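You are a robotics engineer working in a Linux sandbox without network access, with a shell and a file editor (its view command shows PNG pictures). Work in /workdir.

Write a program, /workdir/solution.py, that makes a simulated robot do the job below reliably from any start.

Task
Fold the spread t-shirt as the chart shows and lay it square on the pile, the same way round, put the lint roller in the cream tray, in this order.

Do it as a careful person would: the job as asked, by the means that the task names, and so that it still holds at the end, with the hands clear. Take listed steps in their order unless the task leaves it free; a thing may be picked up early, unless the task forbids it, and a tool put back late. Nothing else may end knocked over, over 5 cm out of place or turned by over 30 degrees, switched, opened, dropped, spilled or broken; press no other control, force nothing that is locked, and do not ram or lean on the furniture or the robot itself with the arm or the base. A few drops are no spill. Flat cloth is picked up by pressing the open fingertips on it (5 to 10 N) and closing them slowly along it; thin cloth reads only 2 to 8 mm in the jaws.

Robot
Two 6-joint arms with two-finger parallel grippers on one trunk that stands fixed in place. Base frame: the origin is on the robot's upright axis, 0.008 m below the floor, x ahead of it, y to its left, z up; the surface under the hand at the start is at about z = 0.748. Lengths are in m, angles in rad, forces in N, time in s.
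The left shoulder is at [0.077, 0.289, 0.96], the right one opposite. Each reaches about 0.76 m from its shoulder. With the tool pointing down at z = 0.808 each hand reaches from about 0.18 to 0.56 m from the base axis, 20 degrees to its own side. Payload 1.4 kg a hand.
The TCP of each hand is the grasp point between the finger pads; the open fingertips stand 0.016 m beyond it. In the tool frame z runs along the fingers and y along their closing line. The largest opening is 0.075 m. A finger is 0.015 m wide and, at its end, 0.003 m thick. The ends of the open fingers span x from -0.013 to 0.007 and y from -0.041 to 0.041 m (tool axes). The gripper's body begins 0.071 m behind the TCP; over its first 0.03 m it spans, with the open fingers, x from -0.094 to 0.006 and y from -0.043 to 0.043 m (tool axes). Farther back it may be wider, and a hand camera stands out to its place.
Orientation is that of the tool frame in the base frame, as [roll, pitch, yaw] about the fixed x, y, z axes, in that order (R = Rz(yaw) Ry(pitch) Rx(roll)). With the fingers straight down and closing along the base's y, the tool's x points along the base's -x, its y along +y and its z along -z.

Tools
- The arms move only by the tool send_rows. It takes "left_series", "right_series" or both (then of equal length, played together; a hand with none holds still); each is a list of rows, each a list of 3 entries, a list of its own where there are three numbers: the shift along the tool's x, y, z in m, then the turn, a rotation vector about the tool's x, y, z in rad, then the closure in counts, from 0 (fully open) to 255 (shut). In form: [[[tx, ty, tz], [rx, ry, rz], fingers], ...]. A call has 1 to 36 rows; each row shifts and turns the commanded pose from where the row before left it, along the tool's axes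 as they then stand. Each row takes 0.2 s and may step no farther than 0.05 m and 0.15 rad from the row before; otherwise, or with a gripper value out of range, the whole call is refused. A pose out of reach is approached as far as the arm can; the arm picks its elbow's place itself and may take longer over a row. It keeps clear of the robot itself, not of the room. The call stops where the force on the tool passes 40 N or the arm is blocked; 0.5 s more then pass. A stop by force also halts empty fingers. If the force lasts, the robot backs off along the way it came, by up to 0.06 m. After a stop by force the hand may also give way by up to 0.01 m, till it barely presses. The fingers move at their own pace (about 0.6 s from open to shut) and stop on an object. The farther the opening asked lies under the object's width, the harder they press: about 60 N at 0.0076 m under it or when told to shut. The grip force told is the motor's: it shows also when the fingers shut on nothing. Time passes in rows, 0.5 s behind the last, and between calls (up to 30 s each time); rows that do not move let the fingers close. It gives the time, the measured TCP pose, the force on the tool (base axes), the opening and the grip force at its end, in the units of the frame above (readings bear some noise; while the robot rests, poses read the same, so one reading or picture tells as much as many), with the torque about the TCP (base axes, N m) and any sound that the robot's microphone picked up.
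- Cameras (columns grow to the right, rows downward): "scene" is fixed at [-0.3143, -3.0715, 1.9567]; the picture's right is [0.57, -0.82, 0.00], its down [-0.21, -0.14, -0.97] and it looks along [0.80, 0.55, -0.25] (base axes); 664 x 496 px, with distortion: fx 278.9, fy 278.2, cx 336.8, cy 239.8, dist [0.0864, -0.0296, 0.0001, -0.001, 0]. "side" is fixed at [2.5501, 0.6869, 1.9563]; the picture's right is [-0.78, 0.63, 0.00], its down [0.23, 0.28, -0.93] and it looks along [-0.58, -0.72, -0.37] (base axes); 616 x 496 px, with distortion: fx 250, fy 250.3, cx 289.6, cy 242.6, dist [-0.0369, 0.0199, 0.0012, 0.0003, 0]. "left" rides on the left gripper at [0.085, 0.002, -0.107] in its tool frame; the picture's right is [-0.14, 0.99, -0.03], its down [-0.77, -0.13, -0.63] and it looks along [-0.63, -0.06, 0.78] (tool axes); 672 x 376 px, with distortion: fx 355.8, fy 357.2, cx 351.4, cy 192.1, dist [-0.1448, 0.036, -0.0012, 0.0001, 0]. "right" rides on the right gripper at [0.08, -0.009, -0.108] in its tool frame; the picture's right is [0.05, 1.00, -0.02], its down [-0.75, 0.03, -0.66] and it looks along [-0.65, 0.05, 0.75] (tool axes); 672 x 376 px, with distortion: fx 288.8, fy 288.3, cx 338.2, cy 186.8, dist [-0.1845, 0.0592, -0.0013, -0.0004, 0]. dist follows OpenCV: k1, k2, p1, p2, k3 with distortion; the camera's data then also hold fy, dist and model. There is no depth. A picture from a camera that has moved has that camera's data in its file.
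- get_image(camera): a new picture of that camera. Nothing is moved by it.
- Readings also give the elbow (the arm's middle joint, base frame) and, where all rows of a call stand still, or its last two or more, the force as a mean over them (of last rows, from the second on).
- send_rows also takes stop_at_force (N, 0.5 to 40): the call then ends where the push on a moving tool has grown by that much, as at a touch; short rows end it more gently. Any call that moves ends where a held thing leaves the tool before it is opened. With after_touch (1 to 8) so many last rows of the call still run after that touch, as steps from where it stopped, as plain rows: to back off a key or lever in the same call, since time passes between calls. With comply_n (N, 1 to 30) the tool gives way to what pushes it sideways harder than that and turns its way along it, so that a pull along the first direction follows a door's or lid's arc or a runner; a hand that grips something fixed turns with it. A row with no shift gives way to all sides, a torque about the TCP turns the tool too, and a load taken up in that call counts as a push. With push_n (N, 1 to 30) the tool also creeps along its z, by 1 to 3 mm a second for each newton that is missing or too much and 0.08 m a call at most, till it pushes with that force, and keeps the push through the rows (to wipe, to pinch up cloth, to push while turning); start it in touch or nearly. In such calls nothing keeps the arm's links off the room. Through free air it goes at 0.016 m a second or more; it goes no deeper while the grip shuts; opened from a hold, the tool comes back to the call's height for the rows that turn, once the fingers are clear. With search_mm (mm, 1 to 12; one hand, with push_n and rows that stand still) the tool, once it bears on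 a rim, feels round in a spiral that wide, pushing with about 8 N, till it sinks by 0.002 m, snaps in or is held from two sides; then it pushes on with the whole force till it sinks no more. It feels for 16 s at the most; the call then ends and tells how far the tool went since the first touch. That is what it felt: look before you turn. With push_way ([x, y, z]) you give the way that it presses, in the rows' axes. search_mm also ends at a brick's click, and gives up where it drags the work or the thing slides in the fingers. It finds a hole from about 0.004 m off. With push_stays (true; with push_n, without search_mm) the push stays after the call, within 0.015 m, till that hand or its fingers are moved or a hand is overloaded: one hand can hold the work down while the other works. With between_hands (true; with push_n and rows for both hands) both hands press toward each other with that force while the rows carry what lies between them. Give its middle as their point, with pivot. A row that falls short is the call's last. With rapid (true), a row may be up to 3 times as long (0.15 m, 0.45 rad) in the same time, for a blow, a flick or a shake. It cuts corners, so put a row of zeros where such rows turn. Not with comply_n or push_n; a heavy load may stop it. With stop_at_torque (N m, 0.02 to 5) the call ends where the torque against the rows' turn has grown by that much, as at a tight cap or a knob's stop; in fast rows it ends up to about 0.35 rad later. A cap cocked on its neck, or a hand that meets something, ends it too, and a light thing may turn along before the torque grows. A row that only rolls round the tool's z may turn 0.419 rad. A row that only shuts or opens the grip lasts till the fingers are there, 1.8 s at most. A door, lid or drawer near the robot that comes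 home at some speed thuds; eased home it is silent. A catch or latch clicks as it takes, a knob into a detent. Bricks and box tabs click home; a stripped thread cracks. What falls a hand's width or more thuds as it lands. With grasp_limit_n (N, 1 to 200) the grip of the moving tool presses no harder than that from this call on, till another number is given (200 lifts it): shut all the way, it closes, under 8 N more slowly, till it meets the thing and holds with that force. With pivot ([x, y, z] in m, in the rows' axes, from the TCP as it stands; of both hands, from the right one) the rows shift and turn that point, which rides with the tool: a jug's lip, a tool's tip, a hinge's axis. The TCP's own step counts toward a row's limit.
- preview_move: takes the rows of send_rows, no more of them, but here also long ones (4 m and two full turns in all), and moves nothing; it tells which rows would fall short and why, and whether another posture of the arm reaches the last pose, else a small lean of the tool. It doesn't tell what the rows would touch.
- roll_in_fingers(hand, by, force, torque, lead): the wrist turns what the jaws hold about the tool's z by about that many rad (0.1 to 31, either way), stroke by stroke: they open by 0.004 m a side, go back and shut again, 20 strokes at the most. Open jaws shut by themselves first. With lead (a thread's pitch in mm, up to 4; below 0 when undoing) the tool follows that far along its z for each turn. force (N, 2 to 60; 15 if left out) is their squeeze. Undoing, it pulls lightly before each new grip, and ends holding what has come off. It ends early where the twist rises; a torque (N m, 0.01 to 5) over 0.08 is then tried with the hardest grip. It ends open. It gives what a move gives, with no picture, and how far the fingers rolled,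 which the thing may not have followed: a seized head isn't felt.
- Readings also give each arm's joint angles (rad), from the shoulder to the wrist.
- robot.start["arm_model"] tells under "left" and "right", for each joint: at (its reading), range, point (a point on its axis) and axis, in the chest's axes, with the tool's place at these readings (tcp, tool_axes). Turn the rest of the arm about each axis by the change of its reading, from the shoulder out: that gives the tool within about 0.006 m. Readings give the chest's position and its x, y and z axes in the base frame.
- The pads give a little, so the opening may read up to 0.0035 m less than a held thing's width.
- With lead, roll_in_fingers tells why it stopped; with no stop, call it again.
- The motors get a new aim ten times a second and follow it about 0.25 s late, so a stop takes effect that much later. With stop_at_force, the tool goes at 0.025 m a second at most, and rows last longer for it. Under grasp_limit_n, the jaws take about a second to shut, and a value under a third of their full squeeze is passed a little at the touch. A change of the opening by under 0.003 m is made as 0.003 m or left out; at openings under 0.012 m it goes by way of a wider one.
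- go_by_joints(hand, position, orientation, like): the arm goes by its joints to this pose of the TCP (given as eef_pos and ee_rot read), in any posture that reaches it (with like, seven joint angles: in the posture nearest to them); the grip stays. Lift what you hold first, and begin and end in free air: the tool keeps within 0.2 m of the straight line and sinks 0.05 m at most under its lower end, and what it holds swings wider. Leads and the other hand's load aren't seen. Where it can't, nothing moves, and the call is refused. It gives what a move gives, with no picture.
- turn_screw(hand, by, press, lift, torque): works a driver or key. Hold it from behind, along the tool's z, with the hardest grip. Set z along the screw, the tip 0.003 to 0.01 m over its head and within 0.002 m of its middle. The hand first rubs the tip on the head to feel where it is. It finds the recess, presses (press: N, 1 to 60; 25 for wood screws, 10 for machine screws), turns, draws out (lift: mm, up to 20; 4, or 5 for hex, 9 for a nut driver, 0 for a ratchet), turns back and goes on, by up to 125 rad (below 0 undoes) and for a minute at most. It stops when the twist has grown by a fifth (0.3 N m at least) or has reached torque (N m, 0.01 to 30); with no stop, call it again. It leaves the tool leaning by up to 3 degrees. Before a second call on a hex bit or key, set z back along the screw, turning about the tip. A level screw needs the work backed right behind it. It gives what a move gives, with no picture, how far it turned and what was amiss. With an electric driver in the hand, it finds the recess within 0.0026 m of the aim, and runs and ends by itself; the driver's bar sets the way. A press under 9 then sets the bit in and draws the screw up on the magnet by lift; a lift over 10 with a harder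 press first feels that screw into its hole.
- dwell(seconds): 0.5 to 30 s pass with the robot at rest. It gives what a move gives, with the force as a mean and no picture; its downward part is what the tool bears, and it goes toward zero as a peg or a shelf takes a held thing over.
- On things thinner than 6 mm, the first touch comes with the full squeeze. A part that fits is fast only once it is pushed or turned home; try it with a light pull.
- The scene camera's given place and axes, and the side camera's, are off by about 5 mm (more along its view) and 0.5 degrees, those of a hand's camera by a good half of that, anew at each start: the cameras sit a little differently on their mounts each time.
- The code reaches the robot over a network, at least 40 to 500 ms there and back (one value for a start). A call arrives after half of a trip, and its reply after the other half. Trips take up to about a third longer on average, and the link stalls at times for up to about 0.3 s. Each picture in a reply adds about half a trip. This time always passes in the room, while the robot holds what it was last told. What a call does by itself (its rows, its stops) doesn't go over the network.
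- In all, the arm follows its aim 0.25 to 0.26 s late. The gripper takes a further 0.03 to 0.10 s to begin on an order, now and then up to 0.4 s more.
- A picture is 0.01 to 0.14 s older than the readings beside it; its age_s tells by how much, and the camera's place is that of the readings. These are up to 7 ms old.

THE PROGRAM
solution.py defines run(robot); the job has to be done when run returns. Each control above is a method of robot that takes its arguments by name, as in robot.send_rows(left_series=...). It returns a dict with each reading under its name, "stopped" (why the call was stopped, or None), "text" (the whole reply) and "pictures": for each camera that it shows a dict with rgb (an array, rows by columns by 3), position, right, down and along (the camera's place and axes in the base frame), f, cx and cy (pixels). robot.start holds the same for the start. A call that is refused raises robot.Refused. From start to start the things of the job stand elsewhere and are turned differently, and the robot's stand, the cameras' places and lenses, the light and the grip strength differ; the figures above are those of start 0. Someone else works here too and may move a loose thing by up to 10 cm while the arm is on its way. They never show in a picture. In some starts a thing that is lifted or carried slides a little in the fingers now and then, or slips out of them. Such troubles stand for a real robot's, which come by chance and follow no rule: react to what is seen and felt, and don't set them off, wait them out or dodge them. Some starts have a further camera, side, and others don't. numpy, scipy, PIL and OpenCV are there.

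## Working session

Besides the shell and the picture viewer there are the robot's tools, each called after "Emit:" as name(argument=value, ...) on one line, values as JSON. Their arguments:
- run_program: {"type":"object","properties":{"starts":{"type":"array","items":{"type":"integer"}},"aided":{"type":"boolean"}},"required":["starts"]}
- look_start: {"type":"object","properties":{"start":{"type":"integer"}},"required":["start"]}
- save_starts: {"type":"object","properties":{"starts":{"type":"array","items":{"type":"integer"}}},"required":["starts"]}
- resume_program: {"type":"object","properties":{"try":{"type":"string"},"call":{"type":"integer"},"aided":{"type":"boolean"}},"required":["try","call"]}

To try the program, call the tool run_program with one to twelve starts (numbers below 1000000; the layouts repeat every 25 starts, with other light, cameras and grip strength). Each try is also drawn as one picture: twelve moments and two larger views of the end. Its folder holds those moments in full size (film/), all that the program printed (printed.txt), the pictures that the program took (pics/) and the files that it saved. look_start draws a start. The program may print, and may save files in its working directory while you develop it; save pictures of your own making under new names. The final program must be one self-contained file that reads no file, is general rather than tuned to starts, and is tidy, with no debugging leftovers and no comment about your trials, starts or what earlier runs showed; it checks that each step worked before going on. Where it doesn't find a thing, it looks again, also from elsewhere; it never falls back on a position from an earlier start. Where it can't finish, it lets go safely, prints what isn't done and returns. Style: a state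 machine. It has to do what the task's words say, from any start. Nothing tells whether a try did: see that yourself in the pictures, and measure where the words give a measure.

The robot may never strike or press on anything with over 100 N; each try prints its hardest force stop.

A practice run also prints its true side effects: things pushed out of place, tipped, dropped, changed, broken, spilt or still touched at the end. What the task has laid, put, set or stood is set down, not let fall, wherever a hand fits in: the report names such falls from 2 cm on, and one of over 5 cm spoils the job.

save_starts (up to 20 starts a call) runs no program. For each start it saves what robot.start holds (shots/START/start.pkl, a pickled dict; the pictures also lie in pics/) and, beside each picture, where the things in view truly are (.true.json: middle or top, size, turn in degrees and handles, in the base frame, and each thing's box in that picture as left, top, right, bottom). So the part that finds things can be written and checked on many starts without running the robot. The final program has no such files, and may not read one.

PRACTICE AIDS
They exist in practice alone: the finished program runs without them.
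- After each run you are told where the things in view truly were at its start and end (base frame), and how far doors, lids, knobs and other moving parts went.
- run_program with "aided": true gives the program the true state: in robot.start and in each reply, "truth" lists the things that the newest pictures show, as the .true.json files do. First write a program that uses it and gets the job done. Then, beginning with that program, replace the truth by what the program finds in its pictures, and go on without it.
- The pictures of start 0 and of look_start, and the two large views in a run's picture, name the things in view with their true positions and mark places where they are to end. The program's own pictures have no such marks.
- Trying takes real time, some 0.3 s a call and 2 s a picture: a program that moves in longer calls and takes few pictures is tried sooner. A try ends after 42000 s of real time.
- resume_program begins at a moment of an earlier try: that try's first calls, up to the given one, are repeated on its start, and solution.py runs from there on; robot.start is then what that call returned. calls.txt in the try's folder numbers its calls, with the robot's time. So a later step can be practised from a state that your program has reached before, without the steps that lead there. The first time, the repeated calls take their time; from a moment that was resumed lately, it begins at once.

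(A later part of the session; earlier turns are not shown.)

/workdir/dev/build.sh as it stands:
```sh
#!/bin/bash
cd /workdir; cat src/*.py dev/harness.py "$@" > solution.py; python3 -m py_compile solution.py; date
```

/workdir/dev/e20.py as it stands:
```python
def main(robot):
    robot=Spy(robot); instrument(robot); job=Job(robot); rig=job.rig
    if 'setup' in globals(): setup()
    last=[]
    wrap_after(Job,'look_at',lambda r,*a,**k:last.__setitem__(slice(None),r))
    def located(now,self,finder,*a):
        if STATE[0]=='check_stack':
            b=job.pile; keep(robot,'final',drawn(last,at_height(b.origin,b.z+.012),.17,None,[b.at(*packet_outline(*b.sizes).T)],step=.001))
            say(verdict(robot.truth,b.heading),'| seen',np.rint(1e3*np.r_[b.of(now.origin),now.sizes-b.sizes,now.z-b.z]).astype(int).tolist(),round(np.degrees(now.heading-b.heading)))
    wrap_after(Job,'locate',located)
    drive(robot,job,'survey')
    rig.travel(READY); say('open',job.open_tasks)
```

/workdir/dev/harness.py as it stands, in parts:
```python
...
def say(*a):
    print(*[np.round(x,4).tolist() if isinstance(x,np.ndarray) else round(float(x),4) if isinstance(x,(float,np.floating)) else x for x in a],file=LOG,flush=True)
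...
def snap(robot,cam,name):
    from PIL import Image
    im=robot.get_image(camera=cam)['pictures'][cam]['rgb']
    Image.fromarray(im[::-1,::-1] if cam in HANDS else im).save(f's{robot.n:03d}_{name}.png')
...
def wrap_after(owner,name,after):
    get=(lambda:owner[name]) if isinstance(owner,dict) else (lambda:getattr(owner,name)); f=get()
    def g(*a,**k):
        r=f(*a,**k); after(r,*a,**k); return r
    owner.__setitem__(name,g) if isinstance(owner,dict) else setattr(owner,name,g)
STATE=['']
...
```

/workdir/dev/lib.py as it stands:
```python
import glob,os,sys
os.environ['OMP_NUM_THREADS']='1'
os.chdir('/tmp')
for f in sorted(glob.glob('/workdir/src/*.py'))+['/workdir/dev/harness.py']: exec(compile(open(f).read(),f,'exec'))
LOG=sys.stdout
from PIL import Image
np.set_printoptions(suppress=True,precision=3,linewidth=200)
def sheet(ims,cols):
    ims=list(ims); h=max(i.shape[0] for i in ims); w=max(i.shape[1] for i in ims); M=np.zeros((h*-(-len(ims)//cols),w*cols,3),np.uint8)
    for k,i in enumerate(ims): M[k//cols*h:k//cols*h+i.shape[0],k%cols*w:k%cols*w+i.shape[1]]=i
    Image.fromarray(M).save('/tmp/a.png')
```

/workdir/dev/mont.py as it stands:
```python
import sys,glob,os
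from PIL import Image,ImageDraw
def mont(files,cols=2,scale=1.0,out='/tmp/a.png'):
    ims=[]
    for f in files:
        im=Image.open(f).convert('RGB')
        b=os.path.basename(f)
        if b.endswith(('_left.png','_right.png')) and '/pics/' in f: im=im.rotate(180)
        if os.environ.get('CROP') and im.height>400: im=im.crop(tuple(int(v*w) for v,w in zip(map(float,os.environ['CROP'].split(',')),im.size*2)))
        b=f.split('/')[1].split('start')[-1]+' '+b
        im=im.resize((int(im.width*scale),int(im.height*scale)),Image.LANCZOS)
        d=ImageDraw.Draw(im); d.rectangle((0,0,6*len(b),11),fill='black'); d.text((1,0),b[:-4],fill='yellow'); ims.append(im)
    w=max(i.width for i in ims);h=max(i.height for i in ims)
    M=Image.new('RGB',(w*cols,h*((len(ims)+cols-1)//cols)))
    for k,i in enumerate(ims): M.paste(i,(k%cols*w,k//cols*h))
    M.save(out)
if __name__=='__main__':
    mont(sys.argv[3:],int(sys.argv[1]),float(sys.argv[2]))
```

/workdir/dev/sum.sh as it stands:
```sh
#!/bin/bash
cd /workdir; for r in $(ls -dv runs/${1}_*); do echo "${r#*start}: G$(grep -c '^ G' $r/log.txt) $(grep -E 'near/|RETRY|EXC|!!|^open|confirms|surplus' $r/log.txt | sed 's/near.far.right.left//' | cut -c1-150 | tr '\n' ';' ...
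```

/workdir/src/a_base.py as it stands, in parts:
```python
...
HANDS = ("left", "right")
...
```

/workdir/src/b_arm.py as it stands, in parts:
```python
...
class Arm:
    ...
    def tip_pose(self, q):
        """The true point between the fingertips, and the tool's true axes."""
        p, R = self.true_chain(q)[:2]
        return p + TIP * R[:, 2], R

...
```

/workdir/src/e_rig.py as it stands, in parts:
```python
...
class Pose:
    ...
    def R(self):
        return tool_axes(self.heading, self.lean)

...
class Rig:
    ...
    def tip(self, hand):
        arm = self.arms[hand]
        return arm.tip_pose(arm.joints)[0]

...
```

View /tmp/a.png

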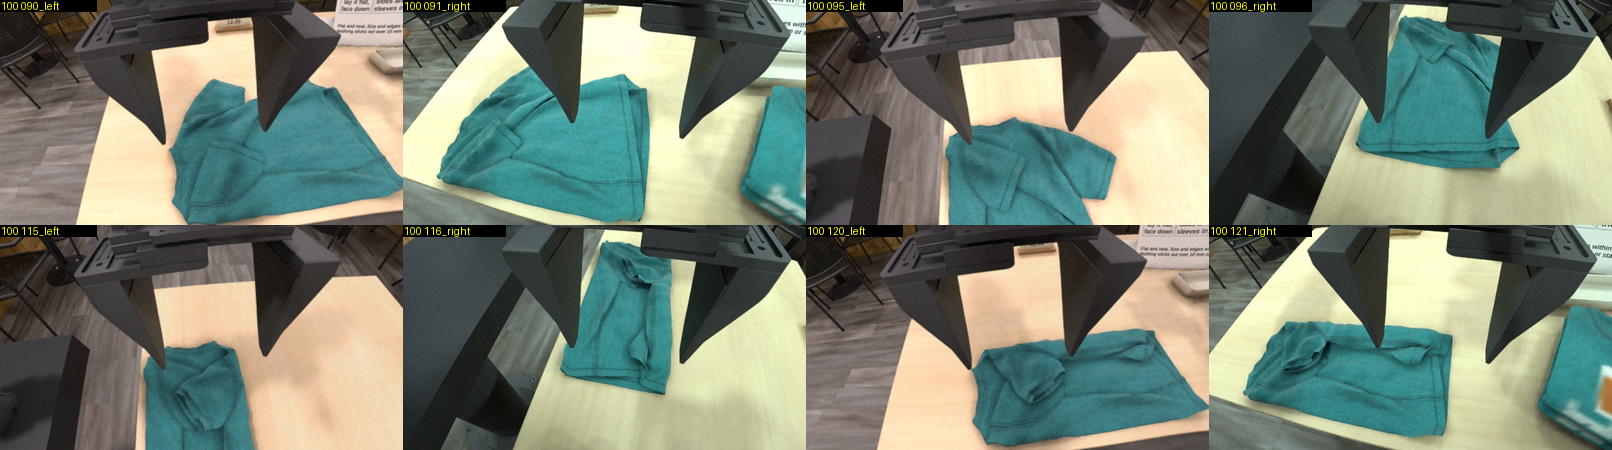

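```bash
cd /workdir && for r in runs/033_* runs/028_* runs/026_*; do echo "${r#runs/} $(grep -h -A8 '^stack' $r/log.txt | grep -E 'fit pack' | sed -n 2p | sed 's/.*\] [-0-9]* \[/[/') $(grep -E 'near/|RETRY' $r/log.txt | sed 's/near.far.right.left//' | tr '\n' ' ' | sed 's/, /,/g' | cut -c1-170)"; done | sed 's/_start/:/'; cat runs/034_start105/calls.txt | sed -n '155,167p' | tr '\n' ';'; cat runs/034_start105/calls.txt | sed -n '218,236p' | tr '\n' ';'
```

```text
033:75 [0.21, 0.19] 0.98  [11,9,-7,4] centre [-15,-3] neck -11 top 25 mean 20 n3 | seen [-6,-5,-1,11,24] -5 
033:78 [0.216, 0.19] 0.99  [5,16,-2,-8] centre [-18,-4] neck 15 top 25 mean 20 n3 | seen [-7,-4,1,17,20] 0 
033:80 [0.21, 0.194] 1.0  [10,1,6,3] centre [-12,1] neck -3 top 26 mean 18 n3 | seen [0,0,5,13,12] 0 
033:81 [0.22, 0.183] 0.98  [-7,2,-4,-11] centre [-26,-1] neck 5 top 24 mean 19 n3 | seen [-12,-1,10,6,24] -1 
033:82 [0.217, 0.185] 0.99  [-10,15,2,-9] centre [-32,0] neck 11 top 29 mean 21 n3 | seen [-8,-1,-13,8,24] -3 
033:83   RETRY NotFound("the shirt doesn't lie in any shape of the chart")  RETRY NotFound("the shirt doesn't lie in any shape of the chart")  RETRY NotFound("the shirt doesn't l
033:84 [0.215, 0.185] 1.0  [-18,-10,13,7] centre [-32,10] neck 8 top 18 mean 18 n3 | seen [-22,9,7,3,16] 1 
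033:85 [0.217, 0.18] 0.99  [-1,4,8,2] centre [-18,-7] neck 10 top 22 mean 19 n3 | seen [-6,-7,6,14,24] -1 
033:86 [0.214, 0.186] 0.99  [-5,-2,0,-8] centre [-20,2] neck 10 top 24 mean 19 n3 | seen [-8,1,3,14,20] 3 
033:89 [0.221, 0.18] 1.0  [-3,13,1,-12] centre [-20,-5] neck 12 top 27 mean 19 n3 | seen [-8,-4,11,4,20] -1 
033:95 [0.22, 0.19] 0.95  [0,4,7,-9] centre [-20,3] neck 8 top 25 mean 20 n3 | seen [-6,2,11,3,20] 3 
033:97 [0.219, 0.187] 0.98  [-1,-2,6,-3] centre [-22,-1] neck 10 top 27 mean 20 n3 | seen [-10,-1,7,8,24] 0 
028:50 [0.232, 0.191] 0.99  [17,28,10,20] centre [-4,5] neck 15 top 38 mean 26 n3 
028:51 [0.224, 0.191] 0.99  [13,18,8,1] centre [-5,3] neck 6 top 37 mean 24 n3  [14,20,7,3] centre [-5,3] neck 8 top 28 mean 20 n3 
028:52 [0.216, 0.187] 0.94  [12,18,10,11] centre [-8,5] neck 12 top 38 mean 24 n3  RETRY NotFound("the tray isn't to be seen")  RETRY NotFound("the tray isn't to be seen")  RETRY NotFound("the tray
028:54 [0.217, 0.183] 0.99  [14,23,9,-2] centre [-5,3] neck 9 top 39 mean 26 n3  [16,30,11,-1] centre [-2,3] neck 9 top 27 mean 21 n3 
028:55 [0.221, 0.196] 0.98  [30,30,3,4] centre [13,3] neck 15 top 36 mean 23 n3  RETRY Missed("the right hand hasn't got a proper hold")  RETRY Missed("the right hand hasn't got a proper hold")  RE
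028:57 [0.229, 0.187] 1.0  [4,18,2,-3] centre [-12,8] neck 18 top 36 mean 25 n3  [3,16,2,-2] centre [-12,7] neck 16 top 29 mean 21 n3  RETRY Missed("the right hand hasn't got a proper hold")  RETR
028:58 [0.209, 0.175] 0.99  RETRY Missed("the right hand hasn't got a proper hold")  [21,33,15,-8] centre [1,8] neck 8 top 38 mean 26 n3  RETRY Missed("the right hand hasn't got a proper hold")  RE
028:64 [0.215, 0.188] 0.99 
028:66 [0.229, 0.195] 1.0  [4,18,4,-3] centre [-9,2] neck 6 top 33 mean 23 n3 
028:70 [0.219, 0.177] 0.95  [11,28,3,-5] centre [-9,1] neck -1 top 40 mean 26 n3  [11,31,3,-7] centre [-7,1] neck 0 top 26 mean 21 n3  RETRY Missed("the right hand hasn't got a proper hold") 
028:71 [0.219, 0.188] 1.0  [17,19,11,0] centre [-2,5] neck 10 top 39 mean 24 n3  RETRY NotFound("the lint roller isn't to be seen")  RETRY NotFound("the lint roller isn't to be seen")  RETRY NotFo
028:73 [0.216, 0.191] 1.0  [17,11,4,0] centre [-11,3] neck 4 top 38 mean 25 n3  [10,9,4,1] centre [-12,3] neck 4 top 29 mean 21 n3 
026:1  
026:10  
026:12  
026:15  
026:20  
026:21  
026:23  
026:5  
026:6  
026:7  
026:8  
026:9  
155 203.9 s preview_move;156 208.7 s send_rows;157 209.0 s preview_move;158 211.4 s send_rows;159 211.6 s preview_move;160 213.7 s send_rows;161 215.5 s send_rows;162 215.7 s preview_move;163 216.9 s send_rows;164 217.1 s preview_move;165 219.8 s send_rows;166 220.0 s preview_move;167 224.6 s send_rows;218 292.0 s preview_move;219 295.4 s send_rows;220 295.5 s get_image;221 295.8 s preview_move;222 300.6 s send_rows;223 300.8 s preview_move;224 303.0 s send_rows;225 303.1 s preview_move;226 304.7 s send_rows;227 310.4 s send_rows;228 310.7 s preview_move;229 317.6 s send_rows;230 319.4 s send_rows;231 319.6 s preview_move;232 323.8 s send_rows;233 323.9 s preview_move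;234 330.1 s send_rows;235 330.4 s preview_move;236 333.5 s send_rows;
```

```bash
cd /workdir && CROP=0.3,0.1,0.85,0.7 python3 dev/mont.py 3 1.2 runs/034_start105/film/{07,08,09}*.png
```

```text
(no output)
```

View /tmp/a.png

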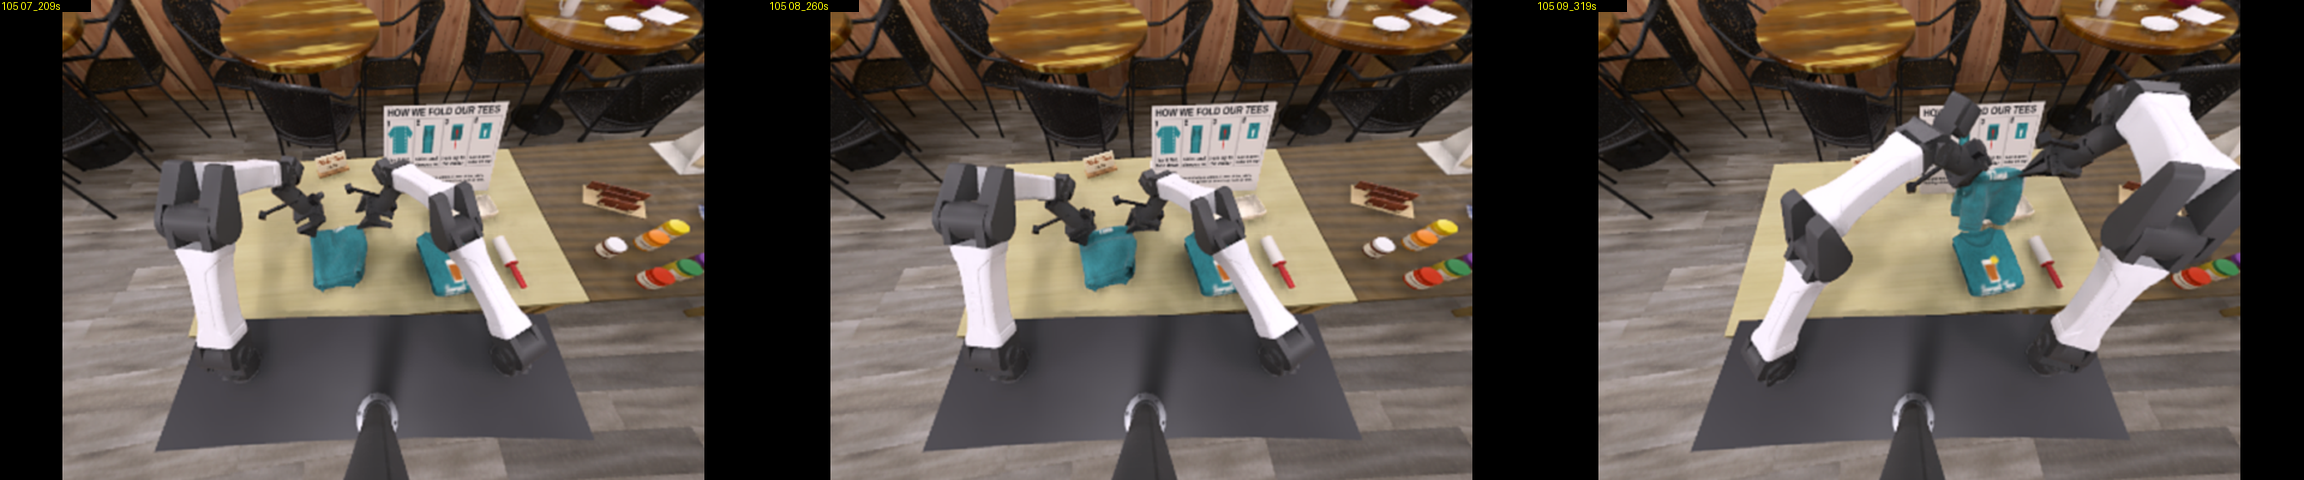

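```bash
cd /workdir && cat > dev/e21.py <<'EOF'
def setup(robot,job):
    def shots(name):
        if STATE[0]=='stack':
            say(' ',name,*[f"{h[0]}{1e3*a.opening:.0f}{np.rint(1e3*(job.rig.tip(h)-job.rig.goal[h].tip)).astype(int).tolist()} tilt{np.degrees(a.tip_pose(a.joints)[1][2,1]-job.rig.goal[h].R[2,1]):.1f}" for h,a in job.rig.arms.items()])
            for h in HANDS: snap(robot,h,name+'_'+h[0])
    wrap_after(globals(),'bear_down',lambda *a,**k:shots('down'))
    wrap_after(Rig,'shut',lambda *a,**k:shots('shut'))
EOF
sed -i "s/if 'setup' in globals(): setup()/if 'setup' in globals(): setup(robot,job)/" dev/e20.py; dev/build.sh dev/e21.py dev/e20.py
```

```text
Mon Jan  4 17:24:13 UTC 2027
```

Emit:
run_program(starts=[100,105,130,155,125,133], aided=true)

```text
start 100: the program ran to its end; ended at 424 s after 268 calls; force stops 0; side effects: none; picture: runs/035_start100/film.png
truly, at the start (base frame, m): teal t-shirt middle [0.588, 0.255, 0.75], its own corners (two of the hem, then the upper outer ends) [[0.364, 0.431, 0.749], [0.35, 0.098, 0.75], [0.693, -0.001, 0.75], [0.713, 0.503, 0.75]], the middle of its top edge [0.791, 0.247, 0.749], 100% lying open; lint roller middle [0.413, -0.414, 0.768], turned -117.0 degrees; tee tray top [0.588, -0.28, 0.752], turned -91.0 degrees; folded teal t-shirt middle [0.389, -0.241, 0.797]; folded teal t-shirt middle [0.384, -0.238, 0.777]; folded teal t-shirt middle [0.388, -0.246, 0.757]; cream tray middle [0.588, -0.28, 0.763], turned -91.0 degrees
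truly, at the end (base frame, m): teal t-shirt middle [0.374, -0.229, 0.813], its own corners (two of the hem, then the upper outer ends) [[0.463, -0.226, 0.809], [0.418, -0.318, 0.815], [0.433, -0.214, 0.827], [0.401, -0.277, 0.813]], the middle of its top edge [0.483, -0.261, 0.81], 28% lying open; lint roller middle [0.586, -0.285, 0.772], turned -2.0 degrees; tee tray top [0.588, -0.28, 0.752], turned -91.0 degrees; folded teal t-shirt middle [0.388, -0.24, 0.794]; folded teal t-shirt middle [0.384, -0.237, 0.775]; folded teal t-shirt middle [0.388, -0.245, 0.757]; cream tray middle [0.588, -0.28, 0.763], turned -91.0 degrees
The shirt lies on the pile, within 17 mm of its edges.
The lint roller lies in the tray.

start 105: the program ran to its end; ended at 454 s after 342 calls; force stops 0; side effects: none; picture: runs/035_start105/film.png
truly, at the start (base frame, m): teal t-shirt middle [0.49, 0.142, 0.749], its own corners (two of the hem, then the upper outer ends) [[0.261, 0.313, 0.748], [0.255, -0.02, 0.749], [0.6, -0.113, 0.749], [0.609, 0.392, 0.749]], the middle of its top edge [0.693, 0.138, 0.748], 100% lying open; lint roller middle [0.351, -0.447, 0.766], turned -79.0 degrees; tee tray top [0.564, -0.332, 0.751], turned -77.0 degrees; folded teal t-shirt middle [0.357, -0.245, 0.796]; folded teal t-shirt middle [0.351, -0.245, 0.776]; folded teal t-shirt middle [0.358, -0.25, 0.756]; cream tray middle [0.564, -0.332, 0.762], turned -77.0 degrees
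truly, at the end (base frame, m): teal t-shirt middle [0.35, -0.237, 0.805], its own corners (two of the hem, then the upper outer ends) [[0.43, -0.164, 0.807], [0.465, -0.319, 0.807], [0.4, -0.177, 0.81], [0.378, -0.278, 0.802]], the middle of its top edge [0.461, -0.2, 0.806], 30% lying open; lint roller middle [0.573, -0.341, 0.771], turned 10.0 degrees; tee tray top [0.564, -0.332, 0.751], turned -77.0 degrees; folded teal t-shirt middle [0.355, -0.244, 0.788]; folded teal t-shirt middle [0.35, -0.245, 0.771]; folded teal t-shirt middle [0.358, -0.25, 0.755]; cream tray middle [0.564, -0.332, 0.762], turned -77.0 degrees
The shirt lies on the pile, within 15 mm of its edges.
The lint roller lies in the tray.

start 130: the program ran to its end; ended at 330 s after 268 calls; force stops 0; side effects: none; picture: runs/035_start130/film.png
truly, at the start (base frame, m): teal t-shirt middle [0.49, 0.142, 0.749], its own corners (two of the hem, then the upper outer ends) [[0.261, 0.313, 0.748], [0.255, -0.02, 0.749], [0.6, -0.113, 0.749], [0.609, 0.392, 0.749]], the middle of its top edge [0.693, 0.138, 0.748], 100% lying open; lint roller middle [0.351, -0.447, 0.766], turned -79.0 degrees; tee tray top [0.564, -0.332, 0.751], turned -77.0 degrees; folded teal t-shirt middle [0.357, -0.245, 0.796]; folded teal t-shirt middle [0.351, -0.245, 0.776]; folded teal t-shirt middle [0.358, -0.25, 0.756]; cream tray middle [0.564, -0.332, 0.762], turned -77.0 degrees
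truly, at the end (base frame, m): teal t-shirt middle [0.353, -0.249, 0.805], its own corners (two of the hem, then the upper outer ends) [[0.412, -0.153, 0.804], [0.461, -0.318, 0.795], [0.409, -0.199, 0.809], [0.369, -0.283, 0.798]], the middle of its top edge [0.47, -0.236, 0.806], 31% lying open; lint roller middle [0.577, -0.344, 0.771], turned 12.0 degrees; tee tray top [0.564, -0.332, 0.751], turned -77.0 degrees; folded teal t-shirt middle [0.351, -0.247, 0.787]; folded teal t-shirt middle [0.349, -0.246, 0.771]; folded teal t-shirt middle [0.358, -0.25, 0.755]; cream tray middle [0.564, -0.332, 0.762], turned -77.0 degrees
The shirt lies on the pile, within 16 mm of its edges.
The lint roller lies in the tray.

start 155: the program ran to its end; ended at 451 s after 294 calls; force stops 1, the hardest at 40 N; side effects: none; picture: runs/035_start155/film.png
truly, at the start (base frame, m): teal t-shirt middle [0.49, 0.142, 0.749], its own corners (two of the hem, then the upper outer ends) [[0.261, 0.313, 0.748], [0.255, -0.02, 0.749], [0.6, -0.113, 0.749], [0.609, 0.392, 0.749]], the middle of its top edge [0.693, 0.138, 0.748], 100% lying open; lint roller middle [0.351, -0.447, 0.766], turned -79.0 degrees; tee tray top [0.564, -0.332, 0.751], turned -77.0 degrees; folded teal t-shirt middle [0.357, -0.245, 0.796]; small fig jam jar middle [0.395, -0.773, 0.774], turned -100.0 degrees; folded teal t-shirt middle [0.351, -0.245, 0.776]; folded teal t-shirt middle [0.358, -0.25, 0.756]; small pepper jelly jar middle [0.288, -0.847, 0.774], turned -144.0 degrees
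truly, at the end (base frame, m): teal t-shirt middle [0.342, -0.246, 0.807], its own corners (two of the hem, then the upper outer ends) [[0.43, -0.193, 0.809], [0.376, -0.314, 0.821], [0.384, -0.18, 0.812], [0.378, -0.293, 0.808]], the middle of its top edge [0.459, -0.212, 0.808], 28% lying open; lint roller middle [0.575, -0.343, 0.771], turned 12.0 degrees; tee tray top [0.564, -0.332, 0.751], turned -77.0 degrees; folded teal t-shirt middle [0.351, -0.246, 0.788]; folded teal t-shirt middle [0.349, -0.245, 0.772]; folded teal t-shirt middle [0.358, -0.25, 0.755]; cream tray middle [0.564, -0.332, 0.762], turned -77.0 degrees
The shirt lies on the pile, within 9 mm of its edges.
The lint roller lies in the tray.

start 125: the program ran to its end; ended at 418 s after 268 calls; force stops 0; side effects: none; picture: runs/035_start125/film.png
truly, at the start (base frame, m): teal t-shirt middle [0.589, 0.255, 0.75], its own corners (two of the hem, then the upper outer ends) [[0.364, 0.431, 0.749], [0.35, 0.098, 0.75], [0.693, -0.002, 0.75], [0.713, 0.503, 0.75]], the middle of its top edge [0.791, 0.247, 0.749], 100% lying open; lint roller middle [0.413, -0.414, 0.768], turned -117.0 degrees; tee tray top [0.588, -0.281, 0.752], turned -91.0 degrees; folded teal t-shirt middle [0.389, -0.241, 0.797]; folded teal t-shirt middle [0.384, -0.238, 0.777]; folded teal t-shirt middle [0.388, -0.246, 0.757]; cream tray middle [0.588, -0.281, 0.763], turned -91.0 degrees
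truly, at the end (base frame, m): teal t-shirt middle [0.376, -0.235, 0.811], its own corners (two of the hem, then the upper outer ends) [[0.478, -0.226, 0.805], [0.43, -0.304, 0.805], [0.436, -0.212, 0.821], [0.365, -0.289, 0.81]], the middle of its top edge [0.483, -0.276, 0.808], 28% lying open; lint roller middle [0.583, -0.287, 0.772], turned -2.0 degrees; tee tray top [0.588, -0.281, 0.752], turned -91.0 degrees; folded teal t-shirt middle [0.387, -0.239, 0.792]; folded teal t-shirt middle [0.384, -0.237, 0.774]; folded teal t-shirt middle [0.387, -0.245, 0.756]; cream tray middle [0.588, -0.281, 0.763], turned -91.0 degrees
The shirt lies on the pile, within 8 mm of its edges.
The lint roller lies in the tray.

start 133: the program ran to its end; ended at 519 s after 342 calls; force stops 0; side effects: none; picture: runs/035_start133/film.png
truly, at the start (base frame, m): teal t-shirt middle [0.492, 0.148, 0.743], its own corners (two of the hem, then the upper outer ends) [[0.245, 0.291, 0.743], [0.278, -0.04, 0.743], [0.63, -0.092, 0.744], [0.581, 0.41, 0.744]], the middle of its top edge [0.694, 0.168, 0.743], 100% lying open; lint roller middle [0.353, -0.529, 0.762], turned -93.0 degrees; tee tray top [0.529, -0.357, 0.745], turned -91.0 degrees; folded teal t-shirt middle [0.341, -0.313, 0.791]; folded teal t-shirt middle [0.336, -0.312, 0.77]; folded teal t-shirt middle [0.342, -0.318, 0.751]; cream tray middle [0.529, -0.357, 0.757], turned -91.0 degrees
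truly, at the end (base frame, m): teal t-shirt middle [0.329, -0.299, 0.8], its own corners (two of the hem, then the upper outer ends) [[0.407, -0.274, 0.806], [0.415, -0.367, 0.793], [0.38, -0.242, 0.808], [0.351, -0.326, 0.798]], the middle of its top edge [0.445, -0.3, 0.8], 28% lying open; lint roller middle [0.522, -0.366, 0.766], turned -1.0 degrees; tee tray top [0.529, -0.357, 0.745], turned -91.0 degrees; folded teal t-shirt middle [0.34, -0.312, 0.782]; folded teal t-shirt middle [0.335, -0.312, 0.765]; folded teal t-shirt middle [0.342, -0.318, 0.749]; cream tray middle [0.529, -0.357, 0.757], turned -91.0 degrees
The shirt lies on the pile, within 16 mm of its edges.
The lint roller lies in the tray.
```

```bash
cd /workdir && for r in runs/035_*; do echo "== $r"; sed -n '/^stack/,/^take_roller/p' $r/log.txt | grep -E 'down|shut l[0-9]*\.|near/|RETRY' | sed 's/, /,/g' | cut -c1-140; grep -E '!!' -B3 -A3 $r/log.txt | cut -c1-200; done
```

```text
== runs/035_start100
  down l72[-1,2,-1] tilt-0.0 r72[-2,1,-1] tilt-0.7
 shut l8.5[-3,1,1] r6.7[-1,4,1]
near/far/right/left [0,-2,7,9] centre [-17,4] neck 17 top 24 mean 19 n3 | seen [-8,3,0,10,24] 5
== runs/035_start105
  down l74[-1,3,-1] tilt-0.1 r75[1,-5,-2] tilt-0.3
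 shut l7.9[-1,2,1] r5.2[2,-2,-1]
 RETRY Missed("the right hand hasn't got a proper hold")
  down l72[-1,2,-2] tilt-0.1 r73[1,-4,-2] tilt0.1
 shut l7.4[-2,2,0] r4.9[4,-4,-3]
 RETRY Missed("the right hand hasn't got a proper hold")
  down l75[-1,2,-2] tilt-0.2 r72[0,-1,-2] tilt0.1
 shut l7.7[-3,3,0] r4.2[8,-2,-3]
near/far/right/left [12,1,-6,15] centre [-4,8] neck 22 top 23 mean 17 n3 | seen [6,3,16,22,12] 0
== runs/035_start125
  down l74[-2,0,-1] tilt-0.1 r72[-2,-1,0] tilt-0.3
 shut l8.4[-4,-1,1] r7.3[-2,0,2]
near/far/right/left [6,6,3,-4] centre [-12,-1] neck 11 top 25 mean 19 n3 | seen [-1,-1,2,5,20] 2
== runs/035_start130
  down l75[-2,0,0] tilt-0.4 r75[0,-1,-1] tilt-0.1
 shut l8.7[-1,1,1] r6.3[0,2,0]
near/far/right/left [21,17,-18,2] centre [2,-2] neck 0 top 24 mean 18 n3 | seen [4,-2,12,23,16] -2
== runs/035_start133
  down l75[0,1,-1] tilt-0.1 r74[-1,-6,-3] tilt0.0
 shut l7.8[0,1,0] r4.6[5,-2,-2]
 RETRY Missed("the right hand hasn't got a proper hold")
  down l73[0,1,-2] tilt-0.1 r74[1,-5,-3] tilt0.5
 shut l7.5[-1,0,0] r4.3[6,-2,-3]
 RETRY Missed("the right hand hasn't got a proper hold")
  down l75[0,-1,-1] tilt-0.1 r74[0,-6,-3] tilt0.4
 shut l7.5[-1,-1,1] r4.3[6,-2,-3]
near/far/right/left [3,9,15,13] centre [-11,13] neck 1 top 19 mean 18 n3 | seen [1,10,9,9,16] 0
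== runs/035_start155
  down l72[1,4,0] tilt0.3 r72[0,-2,1] tilt-0.3
 shut l7.8[-2,2,1] r6.5[-2,2,3]
near/far/right/left [10,12,12,4] centre [-9,2] neck 9 top 29 mean 19 n3 | seen [2,0,13,7,12] 0
 fit hand [0.341, -0.436] 10 [1.02] 1.0
 fit hand [0.356, -0.434] 11 [1.09] 0.83
 fit hand [0.353, -0.435] 10 [1.071] 0.89
   !! call 240 ['stops so far: 1, the hardest at 40 N', 'stopped in row 5 (right hand): the force on the tool passed its limit at 40 N (the readings are from after the stop); the commanded pose is now
 RETRY Blocked('stopped in row 5 (right hand): the force on the tool passed its limit at 40 N (the readings are from after the stop); the commanded pose is now the measured one')
take_roller 240
   !! call 242 ['stops so far: 1, the hardest at 40 N'] {'right_series': 0.1066403}
   !! call 245 ['stops so far: 1, the hardest at 40 N'] {'right_series': 0.1024359}
   !! call 248 ['stops so far: 1, the hardest at 40 N'] {'right_series': 0.1024353}
 fit tray [0.555, -0.323] 103 [0.241, 0.093] 1.0
   !! call 251 ['stops so far: 1, the hardest at 40 N'] {'right_series': 0.0452544}
   !! call 254 ['stops so far: 1, the hardest at 40 N'] {'right_series': 0.1017677}
   !! call 257 ['stops so far: 1, the hardest at 40 N'] {'right_series': 0.1001888}
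 fit hand [0.34, -0.436] 10 [1.015] 1.0
 fit hand [0.341, -0.437] 10 [1.019] 1.0
   !! call 260 ['stops so far: 1, the hardest at 40 N'] {'right_series': 0.1078754}
 fit hand [0.356, -0.434] 10 [1.098] 0.83
   !! call 263 ['stops so far: 1, the hardest at 40 N'] {'right_series': 0.0321382}
 fit hand [0.354, -0.434] 10 [1.086] 0.89
   !! call 266 ['stops so far: 1, the hardest at 40 N'] {'right_series': 0.0180655}
   !! call 267 ['stops so far: 1, the hardest at 40 N'] {'right_series': 0.0}
 shut r18.7[1, -3, 6]
lay_roller 267
   !! call 269 ['stops so far: 1, the hardest at 40 N'] {'right_series': 0.0894027}
 confirms 1.0
   !! call 272 ['stops so far: 1, the hardest at 40 N'] {'right_series': 0.009223}
   !! call 274 ['stops so far: 1, the hardest at 40 N'] {'right_series': 0.0}
   !! call 276 ['stops so far: 1, the hardest at 40 N'] {'right_series': 0.1364966}
check_roller 276
   !! call 278 ['stops so far: 1, the hardest at 40 N'] {'right_series': 0.0702984}
   !! call 281 ['stops so far: 1, the hardest at 40 N'] {'right_series': 0.1024413}
   !! call 284 ['stops so far: 1, the hardest at 40 N'] {'right_series': 0.1024298}
 fit tray [0.553, -0.323] 103 [0.242, 0.096] 0.96
   !! call 288 ['stops so far: 1, the hardest at 40 N'] {'right_series': 0.1024312}
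   !! call 291 ['stops so far: 1, the hardest at 40 N'] {'right_series': 0.1024405}
 fit hand [0.569, -0.343] 101 [0.989] 1.0
 fit hand [0.586, -0.42] -78 [1.004] 0.83
   !! call 294 ['stops so far: 1, the hardest at 40 N'] {'left_series': 1.49e-05, 'right_series': 0.1016412}
open []
```

```bash
cd /workdir && python3 dev/mont.py 3 0.8 $(for s in 105 133 125; do ls runs/035_start$s/s*down_r.png | head -1; ls runs/035_start$s/s*shut_r.png | head -1; ls runs/035_start$s/s*down_l.png | head -1; done)
```

```text
(no output)
```

View /tmp/a.png

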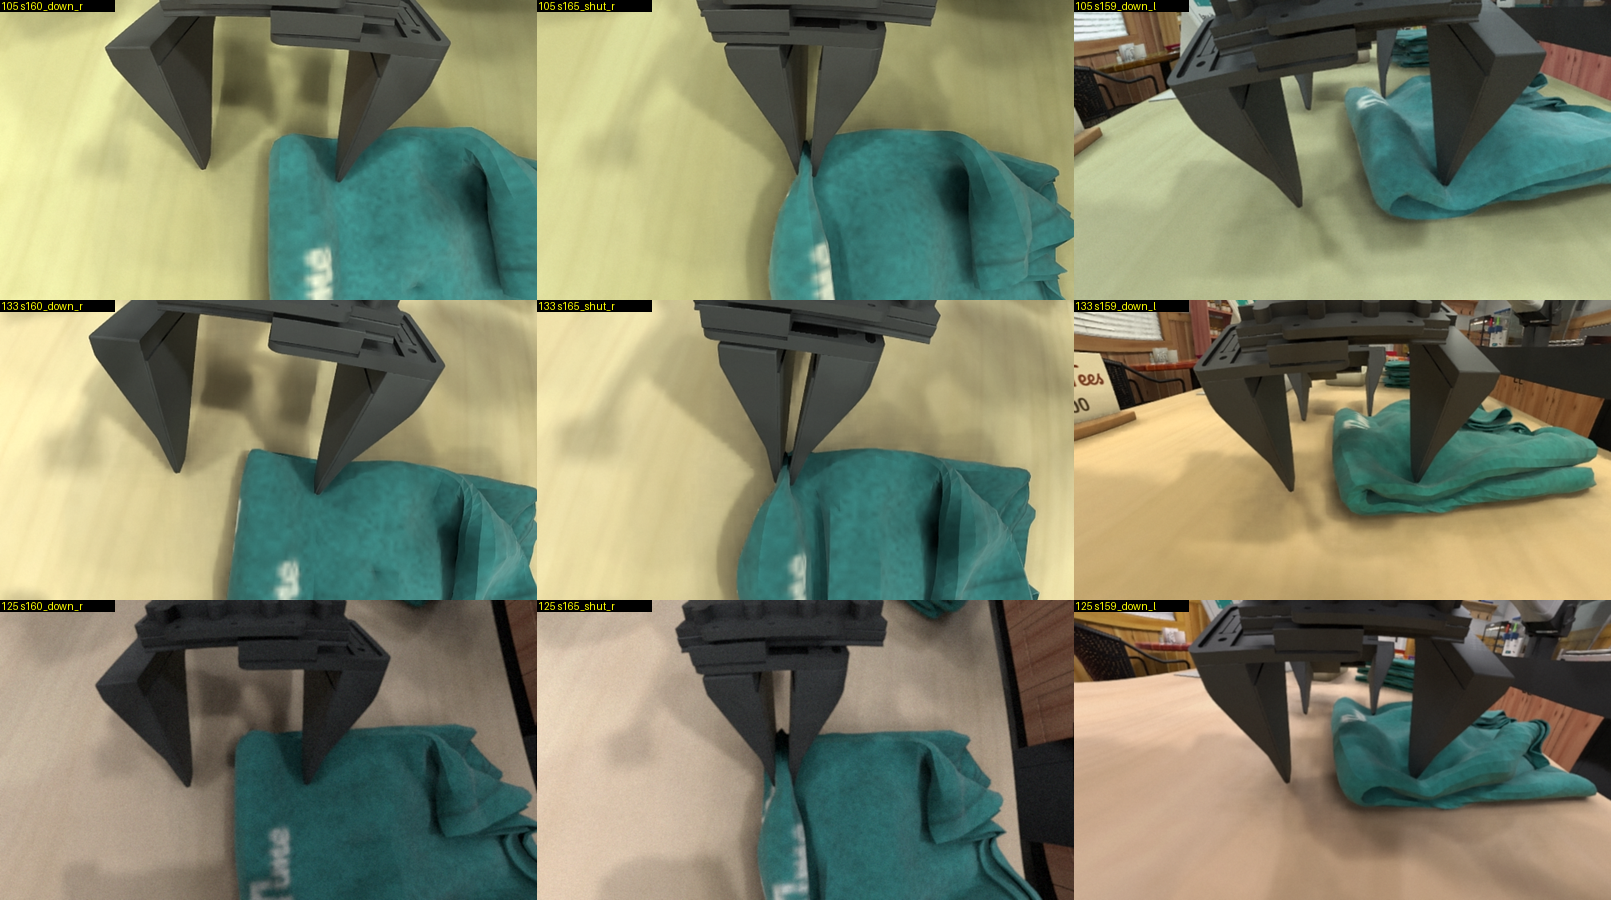

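```bash
cd /workdir && python3 dev/mont.py 5 0.85 $(for s in 105 130 155 133 125 100; do r=runs/035_start$s; ls $r/s*inspect-half.png | head -1; ls $r/s*inspect-stri.png | head -1; ls $r/s*inspect-pack.png | head -1;  ls $r/s*stack-pack.png | sed -n 2p; ls $r/s*final.png | head -1; done)
```

```text
(no output)
```

View /tmp/a.png

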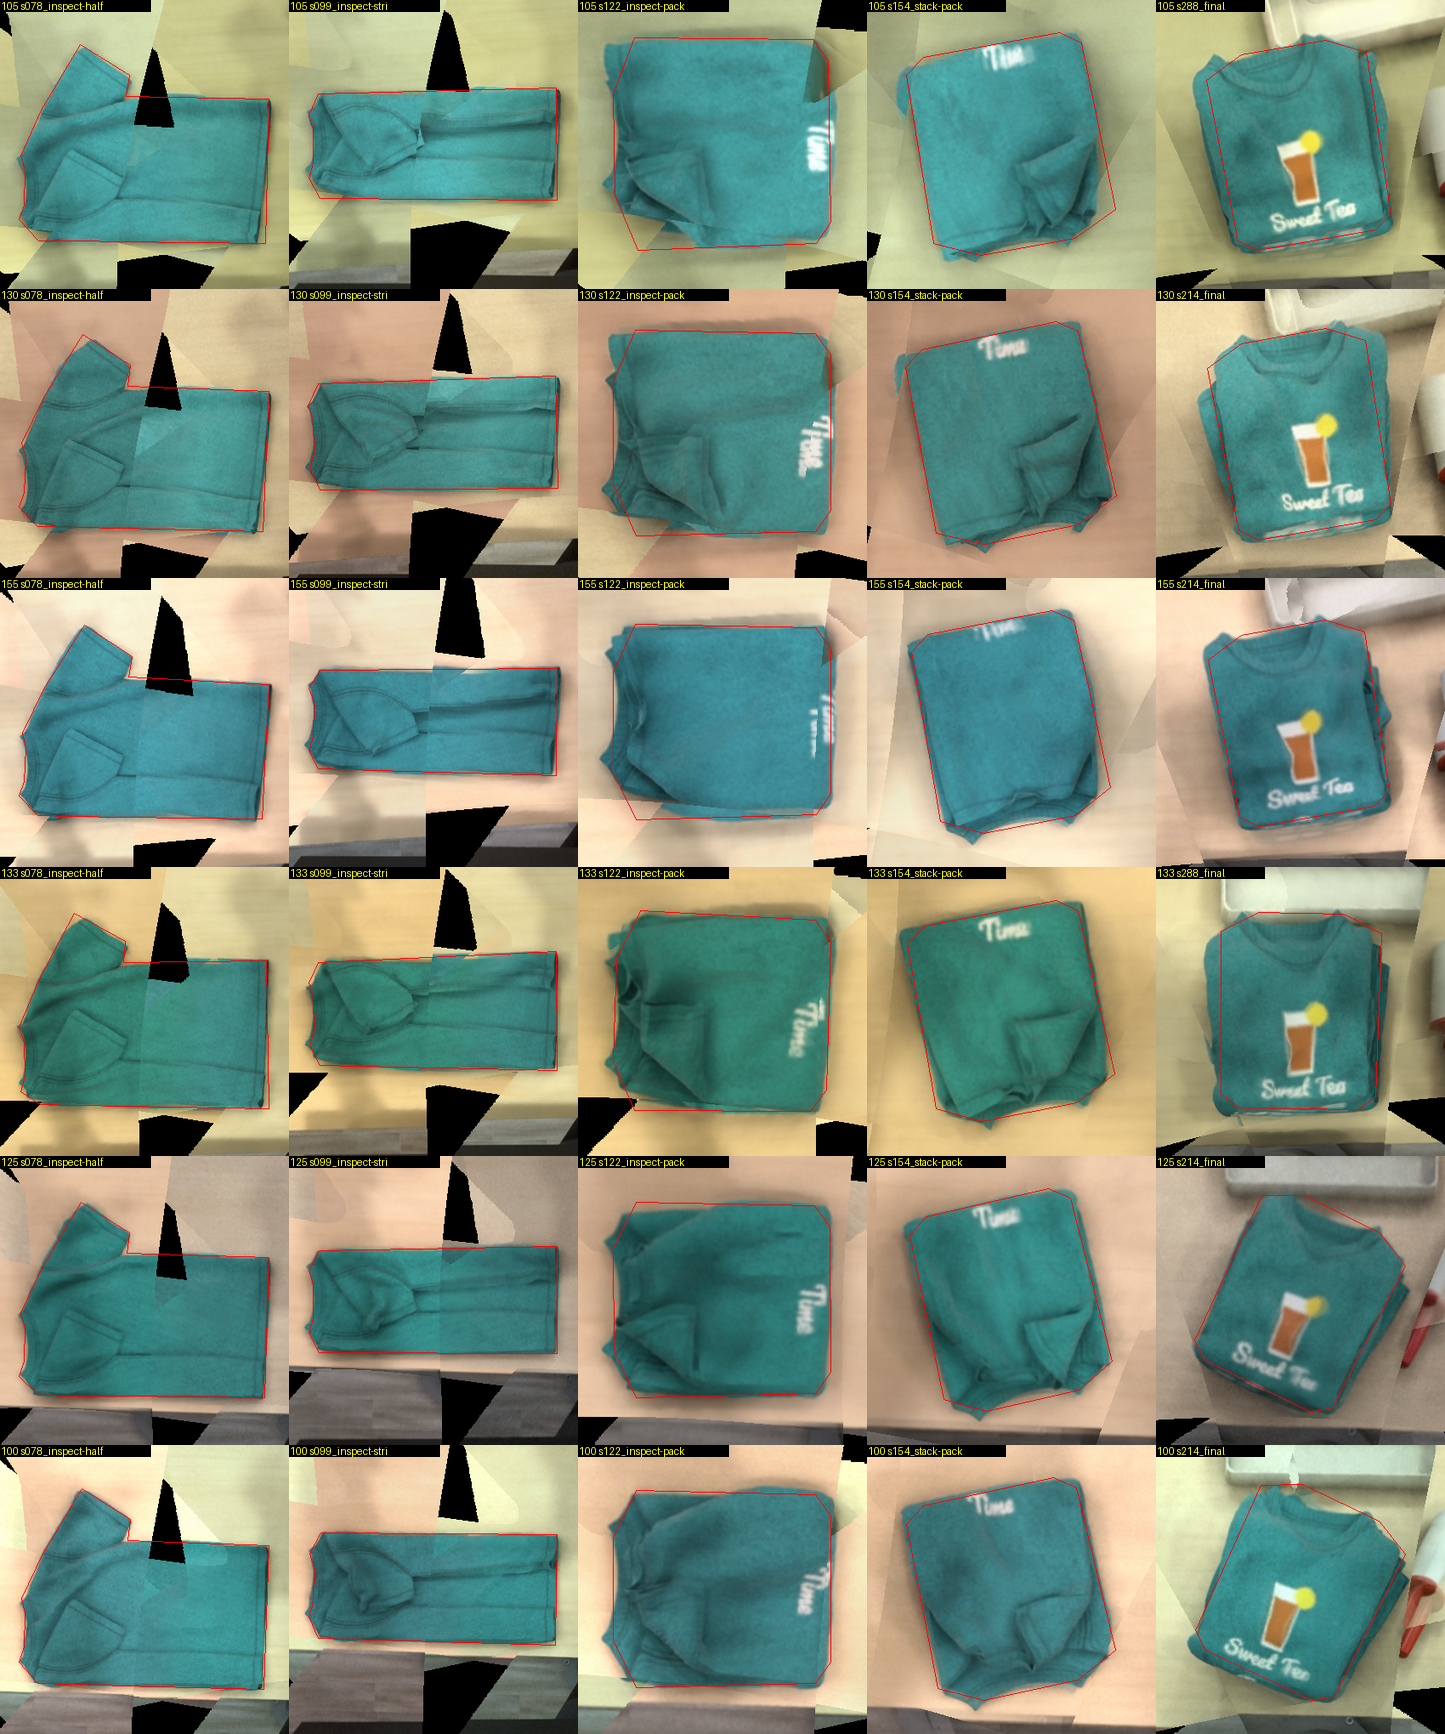

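```bash
cd /workdir && cat dev/sim.py; for r in runs/033_* runs/035_*; do echo -n "${r#*start}:$(grep -A3 '^fold_hem' $r/log.txt | grep shut | cut -c7-10) "; done; ls runs/035_start130/*.pkl | xargs -n1 basename | tr '\n' ' '
```

```text
"""Offline kinematic dry run of the job on the 25 layouts, with perception replaced by expectation."""
from lib import *
import json,lib
from multiprocessing import Pool
def layout(s):
    T={}
    for f in glob.glob(f'/workdir/shots/{s}/pics/*.true.json'):
        j=json.load(open(f)); j=j if isinstance(j,list) else j.get('things',j)
        for t in j:
            if t['name'] not in T or t.get('top_z',0)>T[t['name']].get('top_z',0): T[t['name']]=t
    return T
HEAD=json.load(open('/workdir/dev/heads.json')) if os.path.exists('/workdir/dev/heads.json') else {}
lib.DX=0; lib.FROM='draw_in'
class Top:
    mask=seen=np.array([True])
    def __init__(s,v=None,c=None,*a,**k): s.c=c
    def edge_near(s,p,*a): return p
    def read(s,*a): return [1]
    def confirms(s,*a): return 1
    STEP=.002
    def fit(s,shape,sizes,frame,*a): return frame,np.array(sizes),1
    def find(s,shape,sizes,h,*a): return Frame(s.c,h),np.array(sizes),1
def one(s,verbose=False):
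    T=layout(s); dx=np.array([lib.DX,0])
    class R: start=pickle.load(open(f'/workdir/shots/{s}/start.pkl','rb'))
    job=Job(R); rig=job.rig; rows=[0]; worst=[0]; clear=[1]; state='survey'
    def send(plan):
        rows[0]+=len(plan)+4
        for step in plan:
            for hand,(pose,q) in step.items():
                a=rig.arms[hand]; a.aim_joints=a.joints=q; a.gap=pose.gap; a.opening=max(pose.gap,.012); rig.goal[hand]=pose
                if 'roller' in state:
                    B=Body(a,q); c=np.c_[job.pile.of(B.balls),B.balls[:,2]-job.table]; clear[0]=min(clear[0],(np.linalg.norm(c-np.clip(c,-np.array([.11,.095,.09]),[.11,.095,.09]),axis=1)-B.RADII)[:36].min())
            if verbose and os.environ.get('ROWS') and len(plan)>20: print('      ',*[f"{h[0]} {G.tip.round(3)} h{np.degrees(G.heading):.0f} {np.degrees(G.lean).round()}" for h in step for G in [Pose.of(*rig.arms[h].tip_pose(rig.arms[h].joints),0)]])
        jump=max([np.abs(a[h][1]-b[h][1]).max() for a,b in zip(plan,plan[1:]) for h in a]+[0]); worst[0]=max(worst[0],jump)
        if verbose: print('  rows',len(plan),f'{jump:.2f}',*[f"{h[0]} {G.tip.round(3)} h{np.degrees(G.heading):.0f} {np.degrees(G.lean).round()} m{1e3*norm(G.tip-rig.goal[h].tip):.0f}" for h in HANDS for G in [Pose.of(*rig.arms[h].tip_pose(rig.arms[h].joints),0)] if plan and h in plan[0]])
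    rig.send=send; rig.call=lambda r,**k:[setattr(rig.arms[h],'opening',.012) for h in r[0]]; rig.picture=lambda h:None
    lib.TopView=Top; lib.RimView=Top; rig.allowed=lambda p:True; job.loose_cloth=lambda *a:Top()
    def recognise(views,*a):
        shape,sizes,nxt=lib.SHAPES[job.folds]; job.top=Top(); job.sizes=sizes
        if job.folds==3: job.shirt=job.shirt.moved(.32)
        return nxt
    job.recognise=recognise
    t=T['teal t-shirt']; C=np.array(t['own_corners']+[t['neck']]); job.table=C[0,2]-.002; C=C[:,:2]+dx; job.shirt=Frame(C[:2].mean(0),heading_of(C[4]-C[:2].mean(0))); rig.table=job.table
    t=T['folded teal t-shirt']; C=np.array(t['corners'])[:,:2]; E=np.roll(C,-1,0)-C; k=np.linalg.norm(E,axis=1).argmin()
    F=Frame(t['centre'][:2]+dx,HEAD.get(str(s),heading_of(C.mean(0)-C[k]-E[k]/2)))
    lib.find_pile=lambda *a:Thing(F,PACKET,job.table+(.08 if state!='stack' and state!='survey' else .055),1); job.pile=lib.find_pile()
    lib.find_handle=lib.find_roller=lambda *a:Thing(job.roller,ROLLER,0,1) if state=='check_roller' else Thing(Frame(T['lint roller']['centre'][:2]+dx,np.radians(T['lint roller']['yaw']+90)),ROLLER,job.table+.016,1)
    lib.find_tray=lambda *a:Thing(Frame(T['tee tray']['top'][:2]+dx,np.radians(T['tee tray']['yaw'])%np.pi),TRAY,job.table+.03,1)
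    job.near=np.clip(np.r_[job.shirt.at(*shirt_outline().T),job.pile.at(*packet_outline(*PACKET).T)][:,0].min()-.035,.265,.32)
    t0=time.process_time()
    try:
        if lib.FROM=='draw_in':
            for stage in [*LOOK_ROUND[:4], STRETCHED, *LOOK_ROUND[4:]]: rig.look(stage)
        else: rig.travel(READY)
        state=lib.FROM
        while state:
            if verbose: print(state)
            state=getattr(job,state)()
        res='ok'
    except Trouble as e:
        import traceback; res=f"{state} {[f.lineno for f in traceback.extract_tb(e.__traceback__) if 'job' in f.filename]} {e}"
    return f'{s} near {job.near:.3f} pile {job.pile.origin.round(2)} {np.degrees(job.pile.heading):.0f} t {rows[0]*.2:.0f} jump {worst[0]:.2f} clear {clear[0]:.3f} cpu {time.process_time()-t0:.0f} {res}'
if __name__=='__main__':
    for a in sys.argv[1:]:
        if '=' in a: exec(a,vars(lib))
    if sys.argv[1:] and sys.argv[1].isdigit(): print(one(int(sys.argv[1]),True))
    else:
        R=Pool(2).map(one,range(25)); bad=[r for r in R if not r.endswith('ok') or 'clear -' in r]; print(len(bad),'bad',*[r for r in R if r.endswith('ok')][:1],*bad[:8],sep='\n')
75:l3.2 78:l2.4 80:l3.4 81:l3.2 82:l3.3 83: 84:l3.1 85:l3.1 86:l3.2 89:l3.1 95:l2.6 97:l2.5 100:l3.0 105:l3.1 125:l3.2 130:l3.4 133:l2.6 155:l3.4 at036_draw_in.pkl at053_turn_face_down.pkl at070_inspect.pkl at078_fold_far_side.pkl at091_inspect.pkl at099_fold_hem.pkl at114_inspect.pkl at122_swing_round.pkl at132_stack.pkl at174_pat_smooth.pkl at200_check_stack.pkl at214_take_roller.pkl at241_lay_roller.pkl at250_check_roller.pkl survey.pkl touch.pkl v056_turn_face_down.pkl v078_inspect.pkl v099_inspect.pkl v122_inspect.pkl v143_stack.pkl v154_stack.pkl v203_check_stack.pkl v214_check_stack.pkl v223_take_roller.pkl v232_take_roller.pkl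 v259_check_roller.pkl v266_check_roller.pkl 
```

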